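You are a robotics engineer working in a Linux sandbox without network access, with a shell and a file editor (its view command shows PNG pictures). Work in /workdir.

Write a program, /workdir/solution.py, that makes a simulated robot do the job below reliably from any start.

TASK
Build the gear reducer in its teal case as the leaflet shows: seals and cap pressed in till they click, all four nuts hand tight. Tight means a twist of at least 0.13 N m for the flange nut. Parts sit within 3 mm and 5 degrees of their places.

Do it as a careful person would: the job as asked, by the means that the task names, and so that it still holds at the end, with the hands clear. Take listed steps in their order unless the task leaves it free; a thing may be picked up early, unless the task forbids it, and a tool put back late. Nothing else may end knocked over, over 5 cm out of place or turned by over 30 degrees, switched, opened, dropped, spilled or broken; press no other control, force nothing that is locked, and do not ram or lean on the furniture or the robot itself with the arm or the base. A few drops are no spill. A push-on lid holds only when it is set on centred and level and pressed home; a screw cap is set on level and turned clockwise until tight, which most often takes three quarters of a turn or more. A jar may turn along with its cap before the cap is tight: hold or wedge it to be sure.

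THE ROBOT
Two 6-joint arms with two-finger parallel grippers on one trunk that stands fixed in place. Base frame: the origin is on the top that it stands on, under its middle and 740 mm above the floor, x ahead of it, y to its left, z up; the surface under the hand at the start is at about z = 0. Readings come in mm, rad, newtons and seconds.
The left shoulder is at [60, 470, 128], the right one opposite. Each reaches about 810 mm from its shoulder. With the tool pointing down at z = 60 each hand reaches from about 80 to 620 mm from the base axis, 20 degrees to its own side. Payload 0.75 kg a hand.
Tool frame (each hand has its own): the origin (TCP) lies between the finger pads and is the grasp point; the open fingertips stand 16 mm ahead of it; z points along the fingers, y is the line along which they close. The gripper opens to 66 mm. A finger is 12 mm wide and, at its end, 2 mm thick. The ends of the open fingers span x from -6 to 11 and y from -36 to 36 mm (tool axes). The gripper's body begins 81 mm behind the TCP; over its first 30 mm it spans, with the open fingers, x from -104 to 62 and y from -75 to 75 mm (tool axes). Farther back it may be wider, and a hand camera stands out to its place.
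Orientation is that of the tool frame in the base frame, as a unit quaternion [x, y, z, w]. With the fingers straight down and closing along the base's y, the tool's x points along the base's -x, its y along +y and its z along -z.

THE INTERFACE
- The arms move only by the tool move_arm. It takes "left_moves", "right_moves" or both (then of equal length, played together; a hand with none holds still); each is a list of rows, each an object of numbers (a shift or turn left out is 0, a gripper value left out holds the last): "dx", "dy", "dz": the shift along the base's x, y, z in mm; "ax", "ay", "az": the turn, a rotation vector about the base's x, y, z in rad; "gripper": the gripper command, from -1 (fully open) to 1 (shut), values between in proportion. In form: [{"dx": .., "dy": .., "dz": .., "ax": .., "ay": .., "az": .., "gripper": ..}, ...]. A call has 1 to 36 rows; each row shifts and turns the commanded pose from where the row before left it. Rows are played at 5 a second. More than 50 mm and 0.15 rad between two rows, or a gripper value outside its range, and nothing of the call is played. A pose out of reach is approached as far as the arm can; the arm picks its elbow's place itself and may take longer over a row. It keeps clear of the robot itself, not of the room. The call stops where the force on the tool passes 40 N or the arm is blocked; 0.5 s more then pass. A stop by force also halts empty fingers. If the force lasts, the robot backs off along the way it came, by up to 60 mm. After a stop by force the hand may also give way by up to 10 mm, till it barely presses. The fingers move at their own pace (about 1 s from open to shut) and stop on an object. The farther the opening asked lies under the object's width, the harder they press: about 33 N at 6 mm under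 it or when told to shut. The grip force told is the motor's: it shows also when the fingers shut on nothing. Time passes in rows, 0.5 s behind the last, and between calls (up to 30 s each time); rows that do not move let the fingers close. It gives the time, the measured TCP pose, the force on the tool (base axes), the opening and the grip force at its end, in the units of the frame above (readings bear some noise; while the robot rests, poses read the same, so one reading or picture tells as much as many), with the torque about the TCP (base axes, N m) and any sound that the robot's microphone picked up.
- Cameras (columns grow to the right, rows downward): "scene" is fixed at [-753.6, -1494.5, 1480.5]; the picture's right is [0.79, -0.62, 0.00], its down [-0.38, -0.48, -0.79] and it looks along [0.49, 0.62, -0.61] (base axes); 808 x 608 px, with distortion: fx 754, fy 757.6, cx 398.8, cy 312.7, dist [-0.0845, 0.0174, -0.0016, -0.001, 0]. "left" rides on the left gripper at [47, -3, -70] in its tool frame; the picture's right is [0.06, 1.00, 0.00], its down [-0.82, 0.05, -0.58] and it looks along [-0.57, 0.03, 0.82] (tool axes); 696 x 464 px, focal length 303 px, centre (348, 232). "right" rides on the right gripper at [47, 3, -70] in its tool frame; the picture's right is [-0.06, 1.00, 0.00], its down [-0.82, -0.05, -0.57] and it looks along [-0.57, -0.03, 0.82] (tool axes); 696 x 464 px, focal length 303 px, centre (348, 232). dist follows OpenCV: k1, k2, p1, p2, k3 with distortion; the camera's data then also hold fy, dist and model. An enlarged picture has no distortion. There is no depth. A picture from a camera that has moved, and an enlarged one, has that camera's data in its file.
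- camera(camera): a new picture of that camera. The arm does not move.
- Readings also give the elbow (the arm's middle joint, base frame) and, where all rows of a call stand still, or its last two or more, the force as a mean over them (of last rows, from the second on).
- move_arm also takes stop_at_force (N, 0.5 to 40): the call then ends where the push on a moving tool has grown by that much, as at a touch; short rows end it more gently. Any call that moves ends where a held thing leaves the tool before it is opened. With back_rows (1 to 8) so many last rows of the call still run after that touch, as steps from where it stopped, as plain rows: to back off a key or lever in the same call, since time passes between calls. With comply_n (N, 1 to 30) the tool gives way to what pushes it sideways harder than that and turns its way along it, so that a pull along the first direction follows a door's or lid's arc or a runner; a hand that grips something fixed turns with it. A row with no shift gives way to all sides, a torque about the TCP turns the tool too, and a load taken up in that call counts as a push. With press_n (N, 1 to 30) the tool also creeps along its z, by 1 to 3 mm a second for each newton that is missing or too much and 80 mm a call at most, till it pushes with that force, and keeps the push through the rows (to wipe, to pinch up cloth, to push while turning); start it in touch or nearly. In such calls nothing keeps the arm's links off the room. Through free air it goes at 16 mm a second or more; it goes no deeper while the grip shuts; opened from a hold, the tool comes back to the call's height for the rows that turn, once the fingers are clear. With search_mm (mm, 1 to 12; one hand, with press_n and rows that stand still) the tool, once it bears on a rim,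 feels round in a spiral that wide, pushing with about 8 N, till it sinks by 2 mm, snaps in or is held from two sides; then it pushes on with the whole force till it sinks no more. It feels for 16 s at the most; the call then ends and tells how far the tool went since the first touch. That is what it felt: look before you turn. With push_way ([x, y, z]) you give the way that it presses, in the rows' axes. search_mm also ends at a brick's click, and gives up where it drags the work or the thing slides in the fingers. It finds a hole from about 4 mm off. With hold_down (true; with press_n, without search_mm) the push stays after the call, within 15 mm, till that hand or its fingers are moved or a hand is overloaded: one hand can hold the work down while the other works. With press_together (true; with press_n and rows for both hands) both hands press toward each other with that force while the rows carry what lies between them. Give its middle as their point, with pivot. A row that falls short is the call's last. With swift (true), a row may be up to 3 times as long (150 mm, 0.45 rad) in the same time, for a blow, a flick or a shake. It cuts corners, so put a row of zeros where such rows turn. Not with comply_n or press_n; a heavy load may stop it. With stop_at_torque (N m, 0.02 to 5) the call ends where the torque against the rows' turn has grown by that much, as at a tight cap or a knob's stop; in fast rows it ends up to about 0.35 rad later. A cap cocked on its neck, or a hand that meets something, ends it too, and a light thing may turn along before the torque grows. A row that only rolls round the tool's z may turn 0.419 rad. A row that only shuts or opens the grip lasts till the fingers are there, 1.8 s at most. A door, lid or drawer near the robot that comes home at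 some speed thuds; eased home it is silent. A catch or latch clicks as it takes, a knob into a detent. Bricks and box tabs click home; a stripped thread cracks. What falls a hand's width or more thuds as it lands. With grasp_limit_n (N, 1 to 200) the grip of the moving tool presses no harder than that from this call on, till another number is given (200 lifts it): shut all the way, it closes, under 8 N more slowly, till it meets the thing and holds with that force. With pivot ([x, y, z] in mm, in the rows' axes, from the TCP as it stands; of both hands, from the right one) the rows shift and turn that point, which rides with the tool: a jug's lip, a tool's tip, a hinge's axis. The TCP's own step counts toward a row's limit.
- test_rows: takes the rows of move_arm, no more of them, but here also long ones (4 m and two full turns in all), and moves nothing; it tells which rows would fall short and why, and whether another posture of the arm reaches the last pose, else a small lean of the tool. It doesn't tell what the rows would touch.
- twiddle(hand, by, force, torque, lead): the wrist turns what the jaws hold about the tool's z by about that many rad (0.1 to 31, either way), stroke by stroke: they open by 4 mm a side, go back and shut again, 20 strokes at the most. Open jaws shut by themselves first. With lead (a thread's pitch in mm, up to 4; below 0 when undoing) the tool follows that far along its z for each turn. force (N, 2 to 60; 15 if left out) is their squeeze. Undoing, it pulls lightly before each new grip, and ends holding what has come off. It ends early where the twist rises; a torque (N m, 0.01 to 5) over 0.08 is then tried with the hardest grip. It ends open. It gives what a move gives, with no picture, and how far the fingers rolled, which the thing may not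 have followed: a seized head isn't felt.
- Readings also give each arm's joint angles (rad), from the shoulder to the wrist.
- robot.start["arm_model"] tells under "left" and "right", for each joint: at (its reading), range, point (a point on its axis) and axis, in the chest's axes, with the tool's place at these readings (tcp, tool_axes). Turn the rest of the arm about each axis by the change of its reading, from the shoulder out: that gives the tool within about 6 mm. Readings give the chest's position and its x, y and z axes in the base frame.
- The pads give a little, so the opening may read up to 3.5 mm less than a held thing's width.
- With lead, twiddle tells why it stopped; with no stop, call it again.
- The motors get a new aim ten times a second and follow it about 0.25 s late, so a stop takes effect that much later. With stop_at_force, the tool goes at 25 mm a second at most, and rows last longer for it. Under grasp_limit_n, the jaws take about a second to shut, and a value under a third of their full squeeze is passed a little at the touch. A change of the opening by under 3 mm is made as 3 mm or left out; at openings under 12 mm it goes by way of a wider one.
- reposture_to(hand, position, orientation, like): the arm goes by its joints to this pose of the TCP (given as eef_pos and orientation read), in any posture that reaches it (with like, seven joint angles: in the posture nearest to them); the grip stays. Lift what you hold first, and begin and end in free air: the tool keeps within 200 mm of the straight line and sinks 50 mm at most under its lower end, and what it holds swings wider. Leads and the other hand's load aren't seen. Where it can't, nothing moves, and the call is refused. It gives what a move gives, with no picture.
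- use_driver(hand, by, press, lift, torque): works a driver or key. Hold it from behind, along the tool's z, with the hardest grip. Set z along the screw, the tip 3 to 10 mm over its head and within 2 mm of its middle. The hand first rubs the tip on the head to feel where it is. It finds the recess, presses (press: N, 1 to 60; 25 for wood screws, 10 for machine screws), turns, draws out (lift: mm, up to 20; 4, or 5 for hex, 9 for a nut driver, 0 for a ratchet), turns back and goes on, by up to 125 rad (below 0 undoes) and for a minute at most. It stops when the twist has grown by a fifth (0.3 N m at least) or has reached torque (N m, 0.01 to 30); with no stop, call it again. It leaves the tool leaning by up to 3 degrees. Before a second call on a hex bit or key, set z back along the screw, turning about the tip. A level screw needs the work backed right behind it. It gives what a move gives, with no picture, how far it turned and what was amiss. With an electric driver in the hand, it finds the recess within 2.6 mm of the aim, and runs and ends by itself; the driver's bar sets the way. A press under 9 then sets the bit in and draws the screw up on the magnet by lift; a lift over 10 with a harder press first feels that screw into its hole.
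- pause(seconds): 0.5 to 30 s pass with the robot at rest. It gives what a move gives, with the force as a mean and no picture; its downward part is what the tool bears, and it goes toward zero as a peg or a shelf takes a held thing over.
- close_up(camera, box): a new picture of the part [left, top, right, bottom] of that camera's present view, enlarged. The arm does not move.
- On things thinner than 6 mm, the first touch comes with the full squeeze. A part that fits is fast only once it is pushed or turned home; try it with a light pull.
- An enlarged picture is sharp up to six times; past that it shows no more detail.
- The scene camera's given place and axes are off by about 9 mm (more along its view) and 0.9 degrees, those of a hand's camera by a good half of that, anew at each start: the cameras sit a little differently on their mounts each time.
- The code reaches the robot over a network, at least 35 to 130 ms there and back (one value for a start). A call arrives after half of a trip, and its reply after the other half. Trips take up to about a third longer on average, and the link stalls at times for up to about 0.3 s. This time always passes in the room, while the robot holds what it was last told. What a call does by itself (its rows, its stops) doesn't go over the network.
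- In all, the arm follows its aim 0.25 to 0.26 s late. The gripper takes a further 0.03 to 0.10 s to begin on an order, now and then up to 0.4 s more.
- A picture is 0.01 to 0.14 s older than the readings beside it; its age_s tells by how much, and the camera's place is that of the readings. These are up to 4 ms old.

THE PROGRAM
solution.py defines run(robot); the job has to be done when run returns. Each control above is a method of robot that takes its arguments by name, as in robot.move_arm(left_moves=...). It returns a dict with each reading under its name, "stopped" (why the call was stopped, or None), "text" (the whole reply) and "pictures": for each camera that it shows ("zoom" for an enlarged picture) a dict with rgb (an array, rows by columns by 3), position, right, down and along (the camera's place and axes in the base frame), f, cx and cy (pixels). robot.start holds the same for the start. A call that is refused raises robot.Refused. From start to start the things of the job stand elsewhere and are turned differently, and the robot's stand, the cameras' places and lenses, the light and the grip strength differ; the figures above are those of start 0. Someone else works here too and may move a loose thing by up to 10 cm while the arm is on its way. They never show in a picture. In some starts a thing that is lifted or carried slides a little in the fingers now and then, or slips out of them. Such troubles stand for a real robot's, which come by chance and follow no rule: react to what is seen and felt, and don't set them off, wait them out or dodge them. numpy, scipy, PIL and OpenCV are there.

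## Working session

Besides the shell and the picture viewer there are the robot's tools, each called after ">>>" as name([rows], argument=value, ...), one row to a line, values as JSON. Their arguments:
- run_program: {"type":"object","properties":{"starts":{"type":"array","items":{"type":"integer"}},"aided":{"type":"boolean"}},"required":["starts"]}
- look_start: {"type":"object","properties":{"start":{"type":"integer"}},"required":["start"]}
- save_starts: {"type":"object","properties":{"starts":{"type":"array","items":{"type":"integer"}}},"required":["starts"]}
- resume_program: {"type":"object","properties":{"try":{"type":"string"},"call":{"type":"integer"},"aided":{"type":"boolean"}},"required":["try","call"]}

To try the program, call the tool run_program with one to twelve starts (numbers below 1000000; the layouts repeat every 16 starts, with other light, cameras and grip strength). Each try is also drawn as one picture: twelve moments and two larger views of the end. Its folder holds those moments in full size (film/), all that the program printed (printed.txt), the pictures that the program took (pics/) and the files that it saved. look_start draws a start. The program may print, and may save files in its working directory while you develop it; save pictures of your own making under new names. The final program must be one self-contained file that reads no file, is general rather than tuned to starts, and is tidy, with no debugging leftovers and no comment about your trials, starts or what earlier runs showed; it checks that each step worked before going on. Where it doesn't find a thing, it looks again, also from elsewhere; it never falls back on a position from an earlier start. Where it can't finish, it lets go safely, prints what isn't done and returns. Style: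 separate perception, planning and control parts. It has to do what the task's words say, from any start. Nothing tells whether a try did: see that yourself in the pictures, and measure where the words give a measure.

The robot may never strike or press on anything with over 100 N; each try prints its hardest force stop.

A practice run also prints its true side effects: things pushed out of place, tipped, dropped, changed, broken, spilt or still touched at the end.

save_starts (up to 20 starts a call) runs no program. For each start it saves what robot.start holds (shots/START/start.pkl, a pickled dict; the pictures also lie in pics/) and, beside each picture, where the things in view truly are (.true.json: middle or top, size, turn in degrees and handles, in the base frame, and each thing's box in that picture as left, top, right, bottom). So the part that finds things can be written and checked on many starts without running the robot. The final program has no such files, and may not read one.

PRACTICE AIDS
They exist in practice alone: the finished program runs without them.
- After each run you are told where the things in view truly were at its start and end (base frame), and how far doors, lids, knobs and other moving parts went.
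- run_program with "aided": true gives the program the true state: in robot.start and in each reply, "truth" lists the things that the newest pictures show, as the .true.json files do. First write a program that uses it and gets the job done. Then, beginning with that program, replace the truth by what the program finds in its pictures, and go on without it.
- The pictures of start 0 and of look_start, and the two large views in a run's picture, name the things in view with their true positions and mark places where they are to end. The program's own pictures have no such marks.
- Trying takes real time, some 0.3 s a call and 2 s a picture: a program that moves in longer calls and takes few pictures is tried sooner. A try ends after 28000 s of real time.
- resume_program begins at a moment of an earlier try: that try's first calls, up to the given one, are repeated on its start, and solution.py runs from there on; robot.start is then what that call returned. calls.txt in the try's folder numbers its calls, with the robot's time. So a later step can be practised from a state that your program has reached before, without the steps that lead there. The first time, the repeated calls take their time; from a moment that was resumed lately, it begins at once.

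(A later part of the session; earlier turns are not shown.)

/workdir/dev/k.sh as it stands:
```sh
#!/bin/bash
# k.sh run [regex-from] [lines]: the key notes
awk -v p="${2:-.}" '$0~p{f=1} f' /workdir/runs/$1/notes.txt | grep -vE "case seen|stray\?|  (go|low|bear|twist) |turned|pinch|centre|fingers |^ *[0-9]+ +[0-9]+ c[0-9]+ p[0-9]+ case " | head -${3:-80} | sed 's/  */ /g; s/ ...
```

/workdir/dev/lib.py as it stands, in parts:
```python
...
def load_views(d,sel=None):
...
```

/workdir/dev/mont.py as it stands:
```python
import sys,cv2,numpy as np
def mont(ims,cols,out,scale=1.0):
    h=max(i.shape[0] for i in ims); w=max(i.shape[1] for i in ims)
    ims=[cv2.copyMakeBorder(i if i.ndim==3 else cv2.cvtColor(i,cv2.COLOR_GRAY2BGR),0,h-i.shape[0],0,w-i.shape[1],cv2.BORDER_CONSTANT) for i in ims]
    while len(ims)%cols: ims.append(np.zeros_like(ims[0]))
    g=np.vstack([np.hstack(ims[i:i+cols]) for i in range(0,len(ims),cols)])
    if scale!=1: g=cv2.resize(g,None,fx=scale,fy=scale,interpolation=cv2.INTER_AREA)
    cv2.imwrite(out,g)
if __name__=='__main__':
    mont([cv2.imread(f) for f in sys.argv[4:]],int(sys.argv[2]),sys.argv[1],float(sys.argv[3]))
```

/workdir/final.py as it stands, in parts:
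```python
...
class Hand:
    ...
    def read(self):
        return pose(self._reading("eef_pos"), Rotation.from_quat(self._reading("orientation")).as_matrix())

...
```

>>> run_program(starts=[1040,1041,1042,1043,1044,1045,1046,1047,1048,1049,1051,1055])

```text
start 1040: the program ran to its end; ended at 2224 s after 1420 calls; force stops 0; side effects: none; picture: runs/065_start1040/film.png
truly, at the start (base frame, mm): small ball bearing middle [320.0, -500.0, 6.0], turned 29.0 degrees; small ball bearing middle [129.0, -61.0, 6.0], turned 150.0 degrees; large ball bearing middle [55.0, -235.0, 6.0], turned 141.0 degrees; small ball bearing middle [335.0, -432.0, 6.0], turned 107.0 degrees; small ball bearing middle [477.0, -429.0, 6.0], turned -178.0 degrees; large ball bearing middle [297.0, -250.0, 6.0], turned 170.0 degrees; hollow output shaft middle [386.0, -248.0, 44.0], turned -135.0 degrees; input pinion shaft middle [422.0, -361.0, 52.0], turned 72.0 degrees; layshaft gear middle [606.0, -290.0, 34.0], turned -9.0 degrees; bronze output wheel middle [259.0, 91.0, 13.0], turned 167.0 degrees; spacer sleeve middle [314.0, 197.0, 8.0], turned -45.0 degrees; green gasket middle [305.0, 344.0, 11.0], turned -90.0 degrees; gear case cover middle [475.0, 251.0, 12.0], turned -90.0 degrees; small oil seal middle [233.0, -8.0, 4.0], turned 39.0 degrees; blind cap middle [387.0, -166.0, 4.0], turned -168.0 degrees; large oil seal middle [331.0, -339.0, 4.0], turned -169.0 degrees
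truly, at the end (base frame, mm): hollow output shaft middle [410.0, -70.0, 62.0], turned -122.0 degrees; input pinion shaft middle [410.0, 36.0, 70.0], turned 110.0 degrees; green gasket middle [410.0, -24.0, 69.0], turned -90.0 degrees; gear case cover middle [410.0, -24.0, 81.0], turned -90.0 degrees; small oil seal middle [410.0, 36.0, 91.0], turned 55.0 degrees; blind cap middle [410.0, -12.0, 92.0], turned 41.0 degrees; large oil seal middle [410.0, -70.0, 92.0], turned -150.0 degrees; flange nut middle [359.0, 32.0, 90.0], turned -13.0 degrees; flange nut middle [474.0, -70.0, 90.0], turned 84.0 degrees; flange nut middle [461.0, 32.0, 90.0], turned -150.0 degrees; flange nut middle [346.0, -70.0, 90.0], turned 41.0 degrees; torch middle [670.0, 420.0, 22.0], turned -65.0 degrees
cap: the right hand has lost its part
built

start 1041: the program ran to its end; ended at 2334 s after 1392 calls; force stops 0; side effects: none; picture: runs/065_start1041/film.png
truly, at the start (base frame, mm): small ball bearing middle [218.0, -321.0, 6.0], turned -48.0 degrees; small ball bearing middle [91.0, -186.0, 6.0], turned 10.0 degrees; large ball bearing middle [189.0, -414.0, 6.0], turned -106.0 degrees; small ball bearing middle [231.0, 17.0, 6.0], turned -39.0 degrees; small ball bearing middle [77.0, -124.0, 6.0], turned -49.0 degrees; large ball bearing middle [297.0, -187.0, 6.0], turned 86.0 degrees; hollow output shaft middle [264.0, -429.0, 44.0], turned 69.0 degrees; input pinion shaft middle [577.0, -307.0, 52.0], turned 108.0 degrees; layshaft gear middle [415.0, -478.0, 34.0], turned 163.0 degrees; bronze output wheel middle [181.0, 151.0, 13.0], turned -154.0 degrees; spacer sleeve middle [231.0, -53.0, 8.0], turned -171.0 degrees; green gasket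 middle [305.0, 344.0, 11.0], turned -90.0 degrees; gear case cover middle [475.0, 251.0, 12.0], turned -90.0 degrees; small oil seal middle [299.0, -252.0, 4.0], turned -109.0 degrees; blind cap middle [393.0, -191.0, 4.0], turned 27.0 degrees; large oil seal middle [417.0, -311.0, 4.0], turned 18.0 degrees
truly, at the end (base frame, mm): hollow output shaft middle [410.0, -70.0, 62.0], turned 111.0 degrees; input pinion shaft middle [410.0, 36.0, 70.0], turned 149.0 degrees; green gasket middle [410.0, -24.0, 69.0], turned -90.0 degrees; gear case cover middle [411.0, -24.0, 81.0], turned -90.0 degrees; small oil seal middle [411.0, 36.0, 91.0], turned -97.0 degrees; blind cap middle [411.0, -12.0, 91.0], turned 38.0 degrees; large oil seal middle [411.0, -70.0, 92.0], turned 49.0 degrees; flange nut middle [461.0, 32.0, 90.0], turned -96.0 degrees; flange nut middle [359.0, 32.0, 90.0], turned 47.0 degrees; flange nut middle [474.0, -70.0, 90.0], turned -157.0 degrees; flange nut middle [346.0, -70.0, 90.0], turned 141.0 degrees; torch middle [670.0, 420.0, 22.0], turned -65.0 degrees
wheel: the wheel is not where it was
wheel: the left hand has lost its part
built

start 1042: the program ran to its end; ended at 2035 s after 1211 calls; force stops 0; side effects: none; picture: runs/065_start1042/film.png
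truly, at the start (base frame, mm): small ball bearing middle [137.0, -189.0, 6.0], turned 155.0 degrees; small ball bearing middle [226.0, -287.0, 6.0], turned -13.0 degrees; large ball bearing middle [181.0, -401.0, 6.0], turned 165.0 degrees; small ball bearing middle [258.0, -216.0, 6.0], turned 110.0 degrees; small ball bearing middle [318.0, -273.0, 6.0], turned -172.0 degrees; large ball bearing middle [400.0, -486.0, 6.0], turned 179.0 degrees; hollow output shaft middle [354.0, -197.0, 44.0], turned -2.0 degrees; input pinion shaft middle [277.0, -434.0, 52.0], turned -87.0 degrees; layshaft gear middle [552.0, -464.0, 34.0], turned -164.0 degrees; bronze output wheel middle [164.0, 93.0, 13.0], turned 161.0 degrees; spacer sleeve middle [471.0, 48.0, 8.0], turned 33.0 degrees; green gasket middle [255.0, 344.0, 11.0], turned -90.0 degrees; gear case cover middle [425.0, 251.0, 12.0], turned -90.0 degrees; small oil seal middle [63.0, -225.0, 4.0], turned -101.0 degrees; blind cap middle [261.0, -374.0, 4.0], turned 61.0 degrees; large oil seal middle [388.0, -365.0, 4.0], turned 33.0 degrees
truly, at the end (base frame, mm): hollow output shaft middle [360.0, -70.0, 62.0], turned 7.0 degrees; input pinion shaft middle [360.0, 36.0, 70.0], turned -41.0 degrees; green gasket middle [360.0, -24.0, 69.0], turned -90.0 degrees; gear case cover middle [360.0, -24.0, 81.0], turned -90.0 degrees; small oil seal middle [361.0, 36.0, 91.0], turned -130.0 degrees; blind cap middle [361.0, -12.0, 91.0], turned 94.0 degrees; large oil seal middle [361.0, -70.0, 92.0], turned 72.0 degrees; flange nut middle [424.0, -70.0, 90.0], turned -87.0 degrees; flange nut middle [411.0, 32.0, 90.0], turned -128.0 degrees; flange nut middle [309.0, 32.0, 90.0], turned -152.0 degrees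; flange nut middle [296.0, -70.0, 90.0], turned -82.0 degrees; torch middle [620.0, 420.0, 22.0], turned -65.0 degrees
built

start 1043: the program ran to its end; ended at 2133 s after 1337 calls; force stops 0; side effects: none; picture: runs/065_start1043/film.png
truly, at the start (base frame, mm): small ball bearing middle [328.0, -431.0, 6.0], turned 147.0 degrees; small ball bearing middle [341.0, -357.0, 6.0], turned 142.0 degrees; large ball bearing middle [221.0, -136.0, 6.0], turned -152.0 degrees; hollow output shaft middle [313.0, -121.0, 44.0], turned -134.0 degrees; input pinion shaft middle [250.0, -347.0, 52.0], turned -72.0 degrees; layshaft gear middle [564.0, -378.0, 27.0], turned -90.0 degrees; bronze output wheel middle [173.0, 72.0, 13.0], turned -171.0 degrees; spacer sleeve middle [406.0, -180.0, 8.0], turned 13.0 degrees; green gasket middle [305.0, 344.0, 11.0], turned -90.0 degrees; gear case cover middle [475.0, 251.0, 12.0], turned -90.0 degrees; small oil seal middle [287.0, -207.0, 4.0], turned -83.0 degrees; blind cap middle [507.0, -468.0, 4.0], turned 171.0 degrees; large oil seal middle [409.0, -448.0, 4.0], turned 58.0 degrees; flange nut middle [67.0, 166.0, 6.0], turned 111.0 degrees; flange nut middle [254.0, 204.0, 6.0], turned -22.0 degrees; flange nut middle [177.0, 236.0, 6.0], turned -38.0 degrees
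truly, at the end (base frame, mm): hollow output shaft middle [410.0, -70.0, 62.0], turned -134.0 degrees; input pinion shaft middle [410.0, 36.0, 70.0], turned -45.0 degrees; green gasket middle [410.0, -24.0, 69.0], turned -90.0 degrees; gear case cover middle [410.0, -23.0, 81.0], turned -90.0 degrees; small oil seal middle [410.0, 37.0, 91.0], turned -74.0 degrees; blind cap middle [410.0, -11.0, 91.0], turned -139.0 degrees; large oil seal middle [410.0, -69.0, 92.0], turned 106.0 degrees; flange nut middle [346.0, -70.0, 90.0], turned 89.0 degrees; flange nut middle [461.0, 32.0, 90.0], turned -27.0 degrees; flange nut middle [359.0, 32.0, 90.0], turned -77.0 degrees; flange nut middle [474.0, -70.0, 90.0], turned 143.0 degrees; torch middle [670.0, 420.0, 22.0], turned -65.0 degrees
pinion's bearing in the case: the small bearing is not where it was
cover: the left hand has lost its part
built

start 1044: the program ran to its end; ended at 2169 s after 1357 calls; force stops 0; side effects: none; picture: runs/065_start1044/film.png
truly, at the start (base frame, mm): small ball bearing middle [229.0, -134.0, 6.0], turned 152.0 degrees; small ball bearing middle [243.0, -62.0, 6.0], turned 88.0 degrees; large ball bearing middle [261.0, -449.0, 6.0], turned -11.0 degrees; small ball bearing middle [149.0, 0.0, 6.0], turned 113.0 degrees; small ball bearing middle [410.0, -272.0, 6.0], turned 167.0 degrees; large ball bearing middle [111.0, -259.0, 6.0], turned -94.0 degrees; hollow output shaft middle [518.0, 91.0, 44.0], turned -137.0 degrees; input pinion shaft middle [291.0, -352.0, 52.0], turned 99.0 degrees; layshaft gear middle [544.0, -324.0, 34.0], turned 106.0 degrees; bronze output wheel middle [308.0, 139.0, 13.0], turned -82.0 degrees; spacer sleeve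 middle [511.0, 34.0, 8.0], turned 14.0 degrees; green gasket middle [305.0, 344.0, 11.0], turned -90.0 degrees; gear case cover middle [475.0, 251.0, 12.0], turned -90.0 degrees; small oil seal middle [213.0, -300.0, 4.0], turned 24.0 degrees; blind cap middle [283.0, -204.0, 4.0], turned -25.0 degrees; large oil seal middle [337.0, -281.0, 4.0], turned -85.0 degrees
truly, at the end (base frame, mm): hollow output shaft middle [410.0, -70.0, 62.0], turned -156.0 degrees; input pinion shaft middle [410.0, 36.0, 70.0], turned 120.0 degrees; green gasket middle [411.0, -24.0, 69.0], turned -90.0 degrees; gear case cover middle [410.0, -24.0, 81.0], turned -90.0 degrees; small oil seal middle [411.0, 36.0, 91.0], turned 25.0 degrees; blind cap middle [411.0, -12.0, 91.0], turned -26.0 degrees; large oil seal middle [410.0, -70.0, 92.0], turned -62.0 degrees; flange nut middle [359.0, 32.0, 90.0], turned -76.0 degrees; flange nut middle [346.0, -70.0, 90.0], turned 139.0 degrees; flange nut middle [461.0, 32.0, 90.0], turned 93.0 degrees; flange nut middle [474.0, -70.0, 90.0], turned -155.0 degrees; torch middle [670.0, 420.0, 22.0], turned -65.0 degrees
built

start 1045: the program ran to its end; ended at 2105 s after 1258 calls; force stops 0; side effects: none; picture: runs/065_start1045/film.png
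truly, at the start (base frame, mm): small ball bearing middle [185.0, 124.0, 6.0], turned -140.0 degrees; small ball bearing middle [342.0, -331.0, 6.0], turned 61.0 degrees; large ball bearing middle [128.0, -32.0, 6.0], turned -26.0 degrees; small ball bearing middle [373.0, -261.0, 6.0], turned 59.0 degrees; small ball bearing middle [385.0, -431.0, 6.0], turned -101.0 degrees; large ball bearing middle [75.0, -295.0, 6.0], turned 103.0 degrees; hollow output shaft middle [178.0, -179.0, 44.0], turned -14.0 degrees; input pinion shaft middle [498.0, -226.0, 52.0], turned -35.0 degrees; layshaft gear middle [565.0, -369.0, 34.0], turned -169.0 degrees; bronze output wheel middle [91.0, 248.0, 13.0], turned 86.0 degrees; spacer sleeve middle [250.0, 167.0, 8.0], turned 62.0 degrees; green gasket middle [255.0, 394.0, 11.0], turned -90.0 degrees; gear case cover middle [425.0, 301.0, 12.0], turned -90.0 degrees; small oil seal middle [300.0, -238.0, 4.0], turned -160.0 degrees; blind cap middle [95.0, -125.0, 4.0], turned 90.0 degrees; flange nut middle [474.0, 8.0, 6.0], turned 86.0 degrees
truly, at the end (base frame, mm): hollow output shaft middle [360.0, -20.0, 62.0], turned -22.0 degrees; input pinion shaft middle [360.0, 86.0, 70.0], turned 4.0 degrees; green gasket middle [360.0, 26.0, 69.0], turned -90.0 degrees; gear case cover middle [360.0, 26.0, 81.0], turned -90.0 degrees; small oil seal middle [360.0, 86.0, 91.0], turned -141.0 degrees; blind cap middle [360.0, 38.0, 91.0], turned 130.0 degrees; large oil seal middle [360.0, -20.0, 92.0], turned -173.0 degrees; flange nut middle [411.0, 82.0, 90.0], turned 118.0 degrees; flange nut middle [424.0, -20.0, 90.0], turned 97.0 degrees; flange nut middle [309.0, 82.0, 90.0], turned -152.0 degrees; flange nut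 middle [296.0, -20.0, 90.0], turned 43.0 degrees; torch middle [620.0, 470.0, 22.0], turned -65.0 degrees
large seal: the large seal does not enter its place
built

start 1046: the program ran to its end; ended at 1914 s after 1127 calls; force stops 0; side effects: none; picture: runs/065_start1046/film.png
truly, at the start (base frame, mm): small ball bearing middle [231.0, -432.0, 6.0], turned 165.0 degrees; small ball bearing middle [85.0, -23.0, 6.0], turned -80.0 degrees; large ball bearing middle [220.0, -240.0, 6.0], turned -91.0 degrees; small ball bearing middle [254.0, -308.0, 6.0], turned 39.0 degrees; small ball bearing middle [191.0, -172.0, 6.0], turned 1.0 degrees; large ball bearing middle [376.0, -420.0, 6.0], turned 9.0 degrees; hollow output shaft middle [460.0, -75.0, 44.0], turned 2.0 degrees; input pinion shaft middle [581.0, -266.0, 15.0], turned -90.0 degrees; layshaft gear middle [540.0, -376.0, 34.0], turned -27.0 degrees; bronze output wheel middle [133.0, 160.0, 13.0], turned 5.0 degrees; spacer sleeve middle [225.0, -90.0, 8.0], turned 165.0 degrees; green gasket middle [255.0, 344.0, 11.0], turned -90.0 degrees; gear case cover middle [462.0, 338.0, 12.0], turned -87.0 degrees; small oil seal middle [161.0, -96.0, 4.0], turned 143.0 degrees; blind cap middle [323.0, -336.0, 4.0], turned 108.0 degrees; large oil seal middle [318.0, -221.0, 4.0], turned -38.0 degrees
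truly, at the end (base frame, mm): hollow output shaft middle [360.0, -70.0, 62.0], turned 43.0 degrees; input pinion shaft middle [360.0, 36.0, 70.0], turned -7.0 degrees; green gasket middle [360.0, -24.0, 69.0], turned -90.0 degrees; gear case cover middle [360.0, -24.0, 81.0], turned -90.0 degrees; small oil seal middle [360.0, 36.0, 91.0], turned 173.0 degrees; blind cap middle [360.0, -12.0, 91.0], turned 138.0 degrees; large oil seal middle [361.0, -70.0, 92.0], turned -26.0 degrees; flange nut middle [411.0, 32.0, 90.0], turned -129.0 degrees; flange nut middle [296.0, -70.0, 90.0], turned -138.0 degrees; flange nut middle [424.0, -70.0, 90.0], turned 92.0 degrees; flange nut middle [309.0, 32.0, 90.0], turned 100.0 degrees; torch middle [620.0, 420.0, 22.0], turned -65.0 degrees
built

start 1047: the program ran to its end; ended at 2299 s after 1394 calls; force stops 0; side effects: none; picture: runs/065_start1047/film.png
truly, at the start (base frame, mm): small ball bearing middle [285.0, -423.0, 6.0], turned 26.0 degrees; small ball bearing middle [65.0, -294.0, 6.0], turned -18.0 degrees; large ball bearing middle [339.0, -259.0, 6.0], turned 11.0 degrees; small ball bearing middle [406.0, -205.0, 6.0], turned -97.0 degrees; small ball bearing middle [82.0, -151.0, 6.0], turned 148.0 degrees; large ball bearing middle [232.0, -156.0, 6.0], turned 159.0 degrees; hollow output shaft middle [280.0, -55.0, 44.0], turned 128.0 degrees; input pinion shaft middle [341.0, -349.0, 52.0], turned 108.0 degrees; layshaft gear middle [434.0, -327.0, 34.0], turned -142.0 degrees; bronze output wheel middle [306.0, 166.0, 13.0], turned -85.0 degrees; spacer sleeve middle [519.0, 57.0, 8.0], turned 85.0 degrees; green gasket middle [305.0, 344.0, 11.0], turned -90.0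 degrees; gear case cover middle [475.0, 251.0, 12.0], turned -90.0 degrees; small oil seal middle [259.0, -279.0, 4.0], turned -72.0 degrees; large oil seal middle [559.0, -457.0, 4.0], turned -83.0 degrees; flange nut middle [149.0, -221.0, 6.0], turned 123.0 degrees
truly, at the end (base frame, mm): hollow output shaft middle [411.0, -70.0, 62.0], turned 117.0 degrees; input pinion shaft middle [410.0, 36.0, 70.0], turned 156.0 degrees; green gasket middle [294.0, 343.0, 11.0], turned -92.0 degrees; gear case cover middle [410.0, -24.0, 80.0], turned -90.0 degrees; small oil seal middle [411.0, 36.0, 90.0], turned -53.0 degrees; blind cap middle [411.0, -12.0, 91.0], turned 49.0 degrees; large oil seal middle [410.0, -70.0, 91.0], turned -34.0 degrees; flange nut middle [346.0, -70.0, 89.0], turned 120.0 degrees; flange nut middle [474.0, -70.0, 89.0], turned 97.0 degrees; flange nut middle [359.0, 32.0, 89.0], turned 43.0 degrees; flange nut middle [461.0, 32.0, 89.0], turned -10.0 degrees; torch middle [670.0, 420.0, 22.0], turned -65.0 degrees
built

start 1048: the program ran to its end; ended at 2123 s after 1268 calls; force stops 0; side effects: none; picture: runs/065_start1048/film.png
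truly, at the start (base frame, mm): small ball bearing middle [165.0, -11.0, 6.0], turned -40.0 degrees; small ball bearing middle [98.0, -147.0, 6.0], turned -32.0 degrees; large ball bearing middle [540.0, -412.0, 6.0], turned -62.0 degrees; small ball bearing middle [92.0, -326.0, 6.0], turned 73.0 degrees; small ball bearing middle [513.0, -149.0, 6.0], turned -35.0 degrees; large ball bearing middle [324.0, -404.0, 6.0], turned 20.0 degrees; hollow output shaft middle [407.0, -468.0, 44.0], turned -108.0 degrees; input pinion shaft middle [456.0, -282.0, 52.0], turned -55.0 degrees; layshaft gear middle [638.0, -332.0, 34.0], turned 23.0 degrees; bronze output wheel middle [258.0, 148.0, 13.0], turned -178.0 degrees; spacer sleeve middle [227.0, -48.0, 8.0], turned 70.0 degrees; green gasket middle [305.0, 344.0, 11.0], turned -90.0 degrees; gear case cover middle [475.0, 251.0, 12.0], turned -90.0 degrees; small oil seal middle [264.0, 24.0, 4.0], turned 40.0 degrees; blind cap middle [264.0, -110.0, 4.0], turned 3.0 degrees; large oil seal middle [327.0, -217.0, 4.0], turned 26.0 degrees
truly, at the end (base frame, mm): hollow output shaft middle [410.0, -70.0, 62.0], turned -58.0 degrees; input pinion shaft middle [410.0, 36.0, 70.0], turned -22.0 degrees; green gasket middle [410.0, -24.0, 69.0], turned -90.0 degrees; gear case cover middle [410.0, -24.0, 81.0], turned -90.0 degrees; small oil seal middle [410.0, 36.0, 91.0], turned 50.0 degrees; blind cap middle [411.0, -12.0, 91.0], turned -6.0 degrees; large oil seal middle [411.0, -70.0, 92.0], turned 36.0 degrees; flange nut middle [359.0, 32.0, 90.0], turned 163.0 degrees; flange nut middle [346.0, -70.0, 90.0], turned -104.0 degrees; flange nut middle [461.0, 32.0, 90.0], turned 91.0 degrees; flange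 nut middle [474.0, -70.0, 90.0], turned -52.0 degrees; torch middle [670.0, 420.0, 22.0], turned -65.0 degrees
layshaft's bearing in the case: the small bearing is not where it was
built

start 1049: the program ran to its end; ended at 2127 s after 1269 calls; force stops 0; side effects: none; picture: runs/065_start1049/film.png
truly, at the start (base frame, mm): small ball bearing middle [261.0, -149.0, 6.0], turned -80.0 degrees; small ball bearing middle [242.0, -261.0, 6.0], turned -97.0 degrees; large ball bearing middle [368.0, -389.0, 6.0], turned -123.0 degrees; small ball bearing middle [232.0, -29.0, 6.0], turned -4.0 degrees; small ball bearing middle [586.0, -246.0, 6.0], turned 68.0 degrees; large ball bearing middle [149.0, -312.0, 6.0], turned -144.0 degrees; hollow output shaft middle [188.0, -171.0, 44.0], turned 94.0 degrees; input pinion shaft middle [83.0, -139.0, 52.0], turned 153.0 degrees; layshaft gear middle [574.0, -376.0, 34.0], turned 11.0 degrees; bronze output wheel middle [221.0, 192.0, 13.0], turned -102.0 degrees; spacer sleeve middle [228.0, 101.0, 8.0], turned -2.0 degrees; green gasket middle [255.0, 394.0, 11.0], turned -90.0 degrees; gear case cover middle [425.0, 301.0, 12.0], turned -90.0 degrees; small oil seal middle [100.0, -57.0, 4.0], turned 158.0 degrees; blind cap middle [334.0, -174.0, 4.0], turned -160.0 degrees; large oil seal middle [214.0, -407.0, 4.0], turned 90.0 degrees
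truly, at the end (base frame, mm): hollow output shaft middle [360.0, -20.0, 62.0], turned 82.0 degrees; input pinion shaft middle [360.0, 86.0, 70.0], turned -158.0 degrees; green gasket middle [360.0, 26.0, 69.0], turned -90.0 degrees; gear case cover middle [360.0, 26.0, 81.0], turned -90.0 degrees; small oil seal middle [360.0, 86.0, 91.0], turned 176.0 degrees; blind cap middle [360.0, 38.0, 91.0], turned -152.0 degrees; large oil seal middle [360.0, -20.0, 92.0], turned 59.0 degrees; flange nut middle [309.0, 82.0, 90.0], turned 42.0 degrees; flange nut middle [296.0, -20.0, 90.0], turned -90.0 degrees; flange nut middle [411.0, 82.0, 90.0], turned 162.0 degrees; flange nut middle [424.0, -20.0, 90.0], turned 149.0 degrees; torch middle [620.0, 470.0, 22.0], turned -65.0 degrees
layshaft's bearing in the cover: the small bearing is not where it was
built

start 1051: the program ran to its end; ended at 1929 s after 1057 calls; force stops 0; side effects: none; picture: runs/065_start1051/film.png
truly, at the start (base frame, mm): small ball bearing middle [251.0, 49.0, 6.0], turned -124.0 degrees; small ball bearing middle [314.0, -217.0, 6.0], turned -145.0 degrees; large ball bearing middle [346.0, -329.0, 6.0], turned 149.0 degrees; small ball bearing middle [271.0, -133.0, 6.0], turned 121.0 degrees; small ball bearing middle [93.0, -255.0, 6.0], turned -54.0 degrees; large ball bearing middle [215.0, -393.0, 6.0], turned -60.0 degrees; hollow output shaft middle [637.0, -304.0, 44.0], turned -59.0 degrees; input pinion shaft middle [420.0, -249.0, 52.0], turned -61.0 degrees; layshaft gear middle [437.0, -439.0, 34.0], turned 15.0 degrees; bronze output wheel middle [270.0, 166.0, 13.0], turned -89.0 degrees; spacer sleeve middle [107.0, 10.0, 8.0], turned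 160.0 degrees; green gasket middle [305.0, 344.0, 11.0], turned -90.0 degrees; gear case cover middle [475.0, 251.0, 12.0], turned -90.0 degrees; small oil seal middle [123.0, -114.0, 4.0], turned 109.0 degrees; blind cap middle [155.0, -185.0, 4.0], turned -114.0 degrees; flange nut middle [229.0, -74.0, 6.0], turned -113.0 degrees
truly, at the end (base frame, mm): small ball bearing middle [410.0, 36.0, 23.0], turned -55.0 degrees; small ball bearing middle [314.0, -217.0, 6.0], turned -145.0 degrees; large ball bearing middle [346.0, -329.0, 6.0], turned 149.0 degrees; small ball bearing middle [271.0, -133.0, 6.0], turned 121.0 degrees; small ball bearing middle [410.0, -12.0, 23.0], turned -133.0 degrees; hollow output shaft middle [410.0, -70.0, 62.0], turned -34.0 degrees; input pinion shaft middle [420.0, -249.0, 52.0], turned -61.0 degrees; layshaft gear middle [435.0, -348.0, 30.0], turned -37.0 degrees; bronze output wheel middle [410.0, -70.0, 45.0], turned -35.0 degrees; spacer sleeve middle [410.0, -70.0, 66.0], turned 169.0 degrees; green gasket middle [305.0, 344.0, 11.0], turned -90.0 degrees; gear case cover middle [475.0, 251.0, 12.0], turned -90.0 degrees; small oil seal middle [123.0, -114.0, 4.0], turned 109.0 degrees; blind cap middle [155.0, -185.0, 4.0], turned -114.0 degrees; large oil seal middle [167.0, -296.0, 4.0], turned -67.0 degrees; flange nut middle [229.0, -74.0, 6.0], turned -113.0 degrees
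wheel: the left hand has lost its part
layshaft: the right hand has lost its part
layshaft: the layshaft is not where it was
layshaft: the layshaft is not where it was
layshaft: the layshaft is not where it was
layshaft: the layshaft is not where it was
layshaft: the layshaft is not where it was
layshaft: the layshaft is not where it was
layshaft: the layshaft is not where it was
layshaft: the layshaft is not where it was
layshaft: the layshaft is not where it was
Stopped: the layshaft could not be fitted layshaft

start 1055: the program ran to its end; ended at 2221 s after 1333 calls; force stops 0; side effects: none; picture: runs/065_start1055/film.png
truly, at the start (base frame, mm): small ball bearing middle [183.0, -83.0, 6.0], turned -151.0 degrees; small ball bearing middle [267.0, -201.0, 6.0], turned -72.0 degrees; small ball bearing middle [363.0, -268.0, 6.0], turned -11.0 degrees; small ball bearing middle [258.0, -408.0, 6.0], turned -158.0 degrees; large ball bearing middle [188.0, -284.0, 6.0], turned -82.0 degrees; hollow output shaft middle [356.0, -378.0, 44.0], turned 175.0 degrees; input pinion shaft middle [182.0, -196.0, 52.0], turned 4.0 degrees; layshaft gear middle [608.0, -396.0, 34.0], turned 37.0 degrees; bronze output wheel middle [232.0, 208.0, 13.0], turned -163.0 degrees; spacer sleeve middle [197.0, 20.0, 8.0], turned 23.0 degrees; green gasket middle [252.0, 395.0, 11.0], turned -91.0 degrees; gear case cover middle [421.0, 305.0, 12.0], turned -90.0 degrees; small oil seal middle [330.0, -201.0, 4.0], turned 76.0 degrees; large oil seal middle [552.0, -281.0, 4.0], turned -162.0 degrees; flange nut middle [471.0, 86.0, 6.0], turned -68.0 degrees; flange nut middle [480.0, -11.0, 6.0], turned -3.0 degrees
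truly, at the end (base frame, mm): hollow output shaft middle [360.0, -20.0, 62.0], turned -143.0 degrees; input pinion shaft middle [360.0, 86.0, 70.0], turned 11.0 degrees; green gasket middle [360.0, 26.0, 69.0], turned -90.0 degrees; gear case cover middle [361.0, 26.0, 81.0], turned -90.0 degrees; small oil seal middle [361.0, 86.0, 91.0], turned 84.0 degrees; blind cap middle [361.0, 38.0, 91.0], turned -44.0 degrees; large oil seal middle [361.0, -20.0, 92.0], turned -121.0 degrees; flange nut middle [309.0, 82.0, 90.0], turned 2.0 degrees; flange nut middle [411.0, 82.0, 90.0], turned 53.0 degrees; flange nut middle [296.0, -20.0, 90.0], turned 30.0 degrees; flange nut middle [424.0, -20.0, 90.0], turned 151.0 degrees; torch middle [620.0, 470.0, 22.0], turned -65.0 degrees
layshaft's bearing in the case: the small bearing is not where it was
built
```

```bash
cd /workdir; awk '/CHECKPOINT gasket/{f=1} /CHECKPOINT large bearing in the cover/{f=0} f' runs/065_start1047/notes.txt | sed 's/  */ /g; s/^ *[0-9]* [0-9]* //' | cut -c1-150 | head -60; echo; dev/k.sh 065_start1051 "CHECKPOINT layshaft [0-9]" 60 200 | sed "s/STOCK.*\(('layshaft'[^)]*)\).*/STOCK \1/"
```

```text
c390 p130 CHECKPOINT gasket 390
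c390 p130 PLAN gasket [303.93 356.04 10.29] left 0 [ 8. 0. -97.25 -97.25] 23 True
c394 p131 sight gasket 0.91 [ 0.04 0.47 -1.24 -0.23 -0.1 0.02]
c397 p132 sight gasket 0.93 [ 0.16 0.41 -0.15 0. -0.06 0.01]
c400 p132 at grasp [-0.31 0.28 -0.24 -0.25 -0.03 -0.04]
c402 p132 pinch 0.3 7.5 1.8
c402 p132 gripped 7.5 7.5
c404 p133 in hand 0.38 56 [-0.71 -0.64 -0.04 0.12 1.19 -0.58] [-0.7 -0.64 -0.84 0.17 1.27 -0.63]
c406 p134 in hand 0.16 20 [ 0.62 -2.84 1.67 -0.2 -31.61 0.9 ] [ -0.08 -3.48 0.83 0.13 -30.34 0.33]
c411 p135 case seen 0.59 468 [-0.48 0.16 -1.22 -0.06 0.28 0.21]
c412 p136 INSPECT gasket 0.62 152 [ 0.02 -0.42 0.34 -0.1 0.26 -0.1 ]
c412 p136 CHECKPOINT cover 412
c412 p136 PLAN cover [473.49 262.2 -1.35] left 0.0 [ 12. 0. -90. -90.] 31 True
c415 p137 sight cover 0.74 [ 0.31 0.92 -0.23 -0.19 -0.06 -0.05]
c418 p138 sight cover 0.73 [ 0.03 -0.13 -0.47 -0.07 -0.08 -0.06]
c421 p138 at grasp [-1.33 0.59 -0.06 0.37 -0.03 -0.44]
c422 p138 gripped 45.8 45.6
c424 p139 in hand 0.64 161 [-0.06 -0.48 -0.01 0.07 -0.27 -0.4 ] [-1.02 -0.5 -0.48 -0. -0.64 -0.84]
c426 p140 in hand 0.71 179 [ 0.28 0.21 -0.03 -0.15 0. 0.05] [-0.74 -0.28 -0.5 -0.15 -0.63 -0.79]
c427 p141 case seen 0.0 0 [0. 0. 0. 0. 0. 0.]
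c428 p141 go 49.5 [0. 0.] [-0.17 -1.19 47.15 -1.68 -1.22 0.22] [-3.5 4.7 -5.4]
c429 p142 in hand 0.72 181 [ 0.12 0.1 -0.02 -0.05 0.1 0.06] [-0.61 -0.18 -0.53 -0.2 -0.54 -0.73]
c430 p143 case seen 0.0 0 [0. 0. 0. 0. 0. 0.]
c431 p143 go 42.5 [0. 0.] [ 0.87 1.28 44.61 -0.99 -0.6 -0.14] [-4.6 5.6 -5.7]
c432 p143 go 37.5 [0. 0.] [ 0.29 -1.12 36.58 -0.24 -0.22 -0.26] [-6. 6.9 -5.9]
c433 p143 low 30.0 [0. 0.] [-0.53 1.35 20.24 0.75 0.42 -0.07] [ 4.1 -6.2 -2.2] 3.1
c434 p143 low 9.5 [0. 0.] [ 0.1 1.49 7.14 0.49 0.01 -0.11] [ 5.9 -6.9 -3.1] 2.2
c435 p143 low 2.0 [0. 0.] [ 0.03 1.3 -1.37 0.33 0.01 -0.1 ] [ 5.9 -8.6 -3.7] 1.6
c435 p143 ENTERED 0
c440 p144 case seen 0.6 499 [-0.6 0.82 -2.41 0.05 0.07 0.14]
c441 p145 INSPECT cover 0.75 287 [ 0.15 0.34 0.18 -0.4 -0.17 -0.17]

c370 p140 CHECKPOINT layshaft 370
c370 p140 PLAN layshaft [ 434.94 -436.05 0.42] right 0.0 [ 8. 0. 10. 60.] 36 True
c373 p141 sight layshaft 0.69 [-0.45 -0.52 -0.58 0.11 -0.01 -0.04]
c376 p142 sight layshaft 0.68 [ 0.05 0.05 -0.08 0.07 0.01 -0. ]
c379 p142 at grasp [-2.19 0.29 -0.99 0.01 -0.11 0. ]
c380 p142 gripped 19.4 20
c382 p143 in hand 0.73 130 [-0.32 -0.15 0.25 -0.02 -0.14 -0.04] [-2.59 -0.35 -0.63 0.22 -0.01 -0.05]
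c383 p143 >> the held thing left the tool 
c385 p143 TROUBLE Missing('the right hand has lost its part')
c425 p169 STOCK [('cover', [470.0, 264.0, -1.0], [0.99, 0.86]), ('gasket', [299.0, 357.0, 11.0], [1.0, 0.94]), ('cap', [152.0, -184.0, 1.0], [0.99, 0.74]), ('large bearing', [344.0, -325.0, -0.0], [0.
c425 p169 PLAN layshaft [ 468.71 -347.62 5.34] right 0.0 [12. 0. -2.7 70. ] 26 True
c429 p170 not flat 0.26
c429 p170 sight layshaft 0.26 [-3.17 -1.31 0.55 4.54 0.19 -2.28]
c429 p170 TROUBLE Missing('the layshaft is not where it was')
c469 p196 STOCK [('cover', [470.0, 264.0, -0.0], [0.99, 0.82]), ('gasket', [299.0, 356.0, 11.0], [1.0, 0.92]), ('cap', [153.0, -184.0, 0.0], [0.98, 0.85]), ('large bearing', [344.0, -326.0, -0.0], [1.
c473 p198 INSPECT layshaft 0.2 57 [ -0.78 0.14 4.44 -15.87 -10.91 0.88]
c477 p200 INSPECT layshaft 0.23 64 [ -0.48 -0.19 10.67 -8.02 -20.04 2.21]
c481 p202 INSPECT layshaft 0.22 57 [ 0.07 -0.7 11.08 15.13 19.83 3.12]
c500 p214 PLAN layshaft [ 464.51 -341.99 5.9 ] right 0.0 [ -24. 0. -174.68 160. ] 26 True
c503 p215 not flat 0.34
c503 p215 sight layshaft 0.33 [ 0.91 -0.5 -2.65 -0.19 -0.42 0.23]
c503 p215 TROUBLE Missing('the layshaft is not where it was')
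c543 p241 STOCK [('cover', [470.0, 264.0, -1.0], [0.99, 0.87]), ('gasket', [299.0, 356.0, 11.0], [1.0, 0.91]), ('cap', [153.0, -184.0, -0.0], [0.99, 0.77]), ('large bearing', [344.0, -327.0, -1.0], [0
c547 p243 INSPECT layshaft 0.23 64 [ 0.86 -0.5 9.22 19.96 -7.69 -0.28]
c551 p245 INSPECT layshaft 0.19 57 [ -0.43 -0.53 -0.43 -5.87 -12.24 -1.55]
c555 p247 INSPECT layshaft 0.22 57 [-0.13 -0.35 5.01 21.4 5.91 0.3 ]
c578 p261 INSPECT layshaft 0.67 204 [-0.01 0.28 13.58 3.23 9.19 1.81]
c578 p261 STRAY [ 91. -36. 27.] 64
c578 p261 PLAN layshaft [497.1 -46.39 27.25] right 6 [ -75. 0. -149.31 -149.31] -11 False
c581 p262 sight layshaft 0.12 [ -0.35 0.26 11.51 -4.69 -11.65 1.78]
c581 p262 TROUBLE Missing('the layshaft is not where it was')
c621 p288 STOCK [('cover', [470.0, 264.0, -0.0], [0.99, 0.85]), ('gasket', [299.0, 356.0, 11.0], [1.0, 0.95]), ('cap', [152.0, -184.0, 1.0], [0.99, 0.78]), ('large bearing', [344.0, -326.0, -1.0], [0.
c625 p290 INSPECT layshaft 0.22 59 [ 0.1 -0.78 6.29 23.65 -1.27 -1.39]
c629 p292 INSPECT layshaft 0.19 54 [ 0.12 0.1 8.79 -9.21 -19.44 4.41]
c633 p294 INSPECT layshaft 0.2 56 [ 0.18 0.27 10.47 15.27 18.17 3.72]
c656 p308 INSPECT layshaft 0.65 214 [ 1.03 -1.18 9.24 -3.17 9.87 -1.94]
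c660 p310 INSPECT layshaft 0.1 28 [7.52 2.31 5.5 0.02 0.06 1.24]
c664 p312 INSPECT layshaft 0.67 209 [ 0.19 -0.13 6.3 4.02 6.59 2.31]
c664 p312 STRAY [ 96. -47. 16.] 62
c664 p312 PLAN layshaft [502.18 -57.03 15.55] right 6 [ -75. 0. -160.25 -160.25] -13 False
c667 p313 sight layshaft 0.1 [ -0.52 -0.26 1.83 -8.89 -22.61 1.2 ]
c667 p313 TROUBLE Missing('the layshaft is not where it was')
c707 p339 STOCK [('cover', [470.0, 264.0, -0.0], [0.99, 0.84]), ('gasket', [299.0, 356.0, 11.0], [1.0, 0.93]), ('cap', [153.0, -184.0, -0.0], [1.0, 0.87]), ('large bearing', [344.0, -326.0, -0.0], [0.
c711 p341 INSPECT layshaft 0.22 59 [ 0.18 -0.76 6.17 22.92 -1.85 -3.18]
c715 p343 INSPECT layshaft 0.21 60 [ -0.43 -1. 8.55 -10.33 -18.68 2.66]
c719 p345 INSPECT layshaft 0.2 58 [-0.06 -0.42 13.45 9.97 16.68 -0.83]
c742 p359 INSPECT layshaft 0.68 207 [ 6.47 -10.55 -1.97 3.3 7.24 1.95]
c742 p359 STRAY [ 97. -50. 11.] 61
c742 p359 PLAN layshaft [503.82 -60.51 11.08] right 6 [ -75. 0. -156.37 -156.37] -17 False
c743 p359 >> right hand out of reach, approached as far as the arm can: row 16 (row 16: the arm is stretched; short by 3.0 mm and 0.07 rad) right hand out of reach, approached as far as the arm can: r
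c746 p360 sight layshaft 0.12 [10.51 -6.19 -6.81 -1.81 -1.49 -0.25]
c746 p360 TROUBLE Missing('the layshaft is not where it was')
c786 p386 STOCK [('cover', [470.0, 264.0, -0.0], [0.99, 0.87]), ('gasket', [299.0, 356.0, 11.0], [1.0, 0.89]), ('cap', [152.0, -184.0, 0.0], [1.0, 0.74]), ('large bearing', [344.0, -326.0, -0.0], [0.9
c790 p388 INSPECT layshaft 0.19 53 [ 0.35 -0.55 6.57 22.55 -3.74 -3.11]
c794 p390 INSPECT layshaft 0.19 56 [ -0.08 0.34 0.58 -4.86 -13.09 -2.87]
c798 p392 INSPECT layshaft 0.23 59 [ 0.2 -0.44 13.67 12.36 21.72 -1.24]
c821 p406 INSPECT layshaft 0.66 199 [ 0.92 -0.02 15.62 2.63 9.76 1.52]
c821 p406 STRAY [ 91. -36. 28.] 64
c821 p406 PLAN layshaft [497.34 -45.83 27.88] right 6 [-75. 0. 203.43 203.43] -12 False
c824 p407 sight layshaft 0.12 [ -0.02 -0.51 0.12 7.02 -17.75 -0.36]
```

```bash
cd /workdir; rm -f pics/*.png; python dev/show.py 065_start1047 132-136 3 0.7; mv pics/a.png pics/b.png; cat > /tmp/m.py <<'E'
exec(open('/workdir/dev/lib.py').read())
vs=load_views('065_start1051',lambda e:e['n'] in (170,215,261,262))
ims=[cv2.resize(v.rgb[...,::-1],(696,464)) for v in vs]
cv2.imwrite('/workdir/pics/a.png',np.vstack([np.hstack(ims[:2]),np.hstack(ims[2:4])]))
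E
python /tmp/m.py
```

```text
5
```

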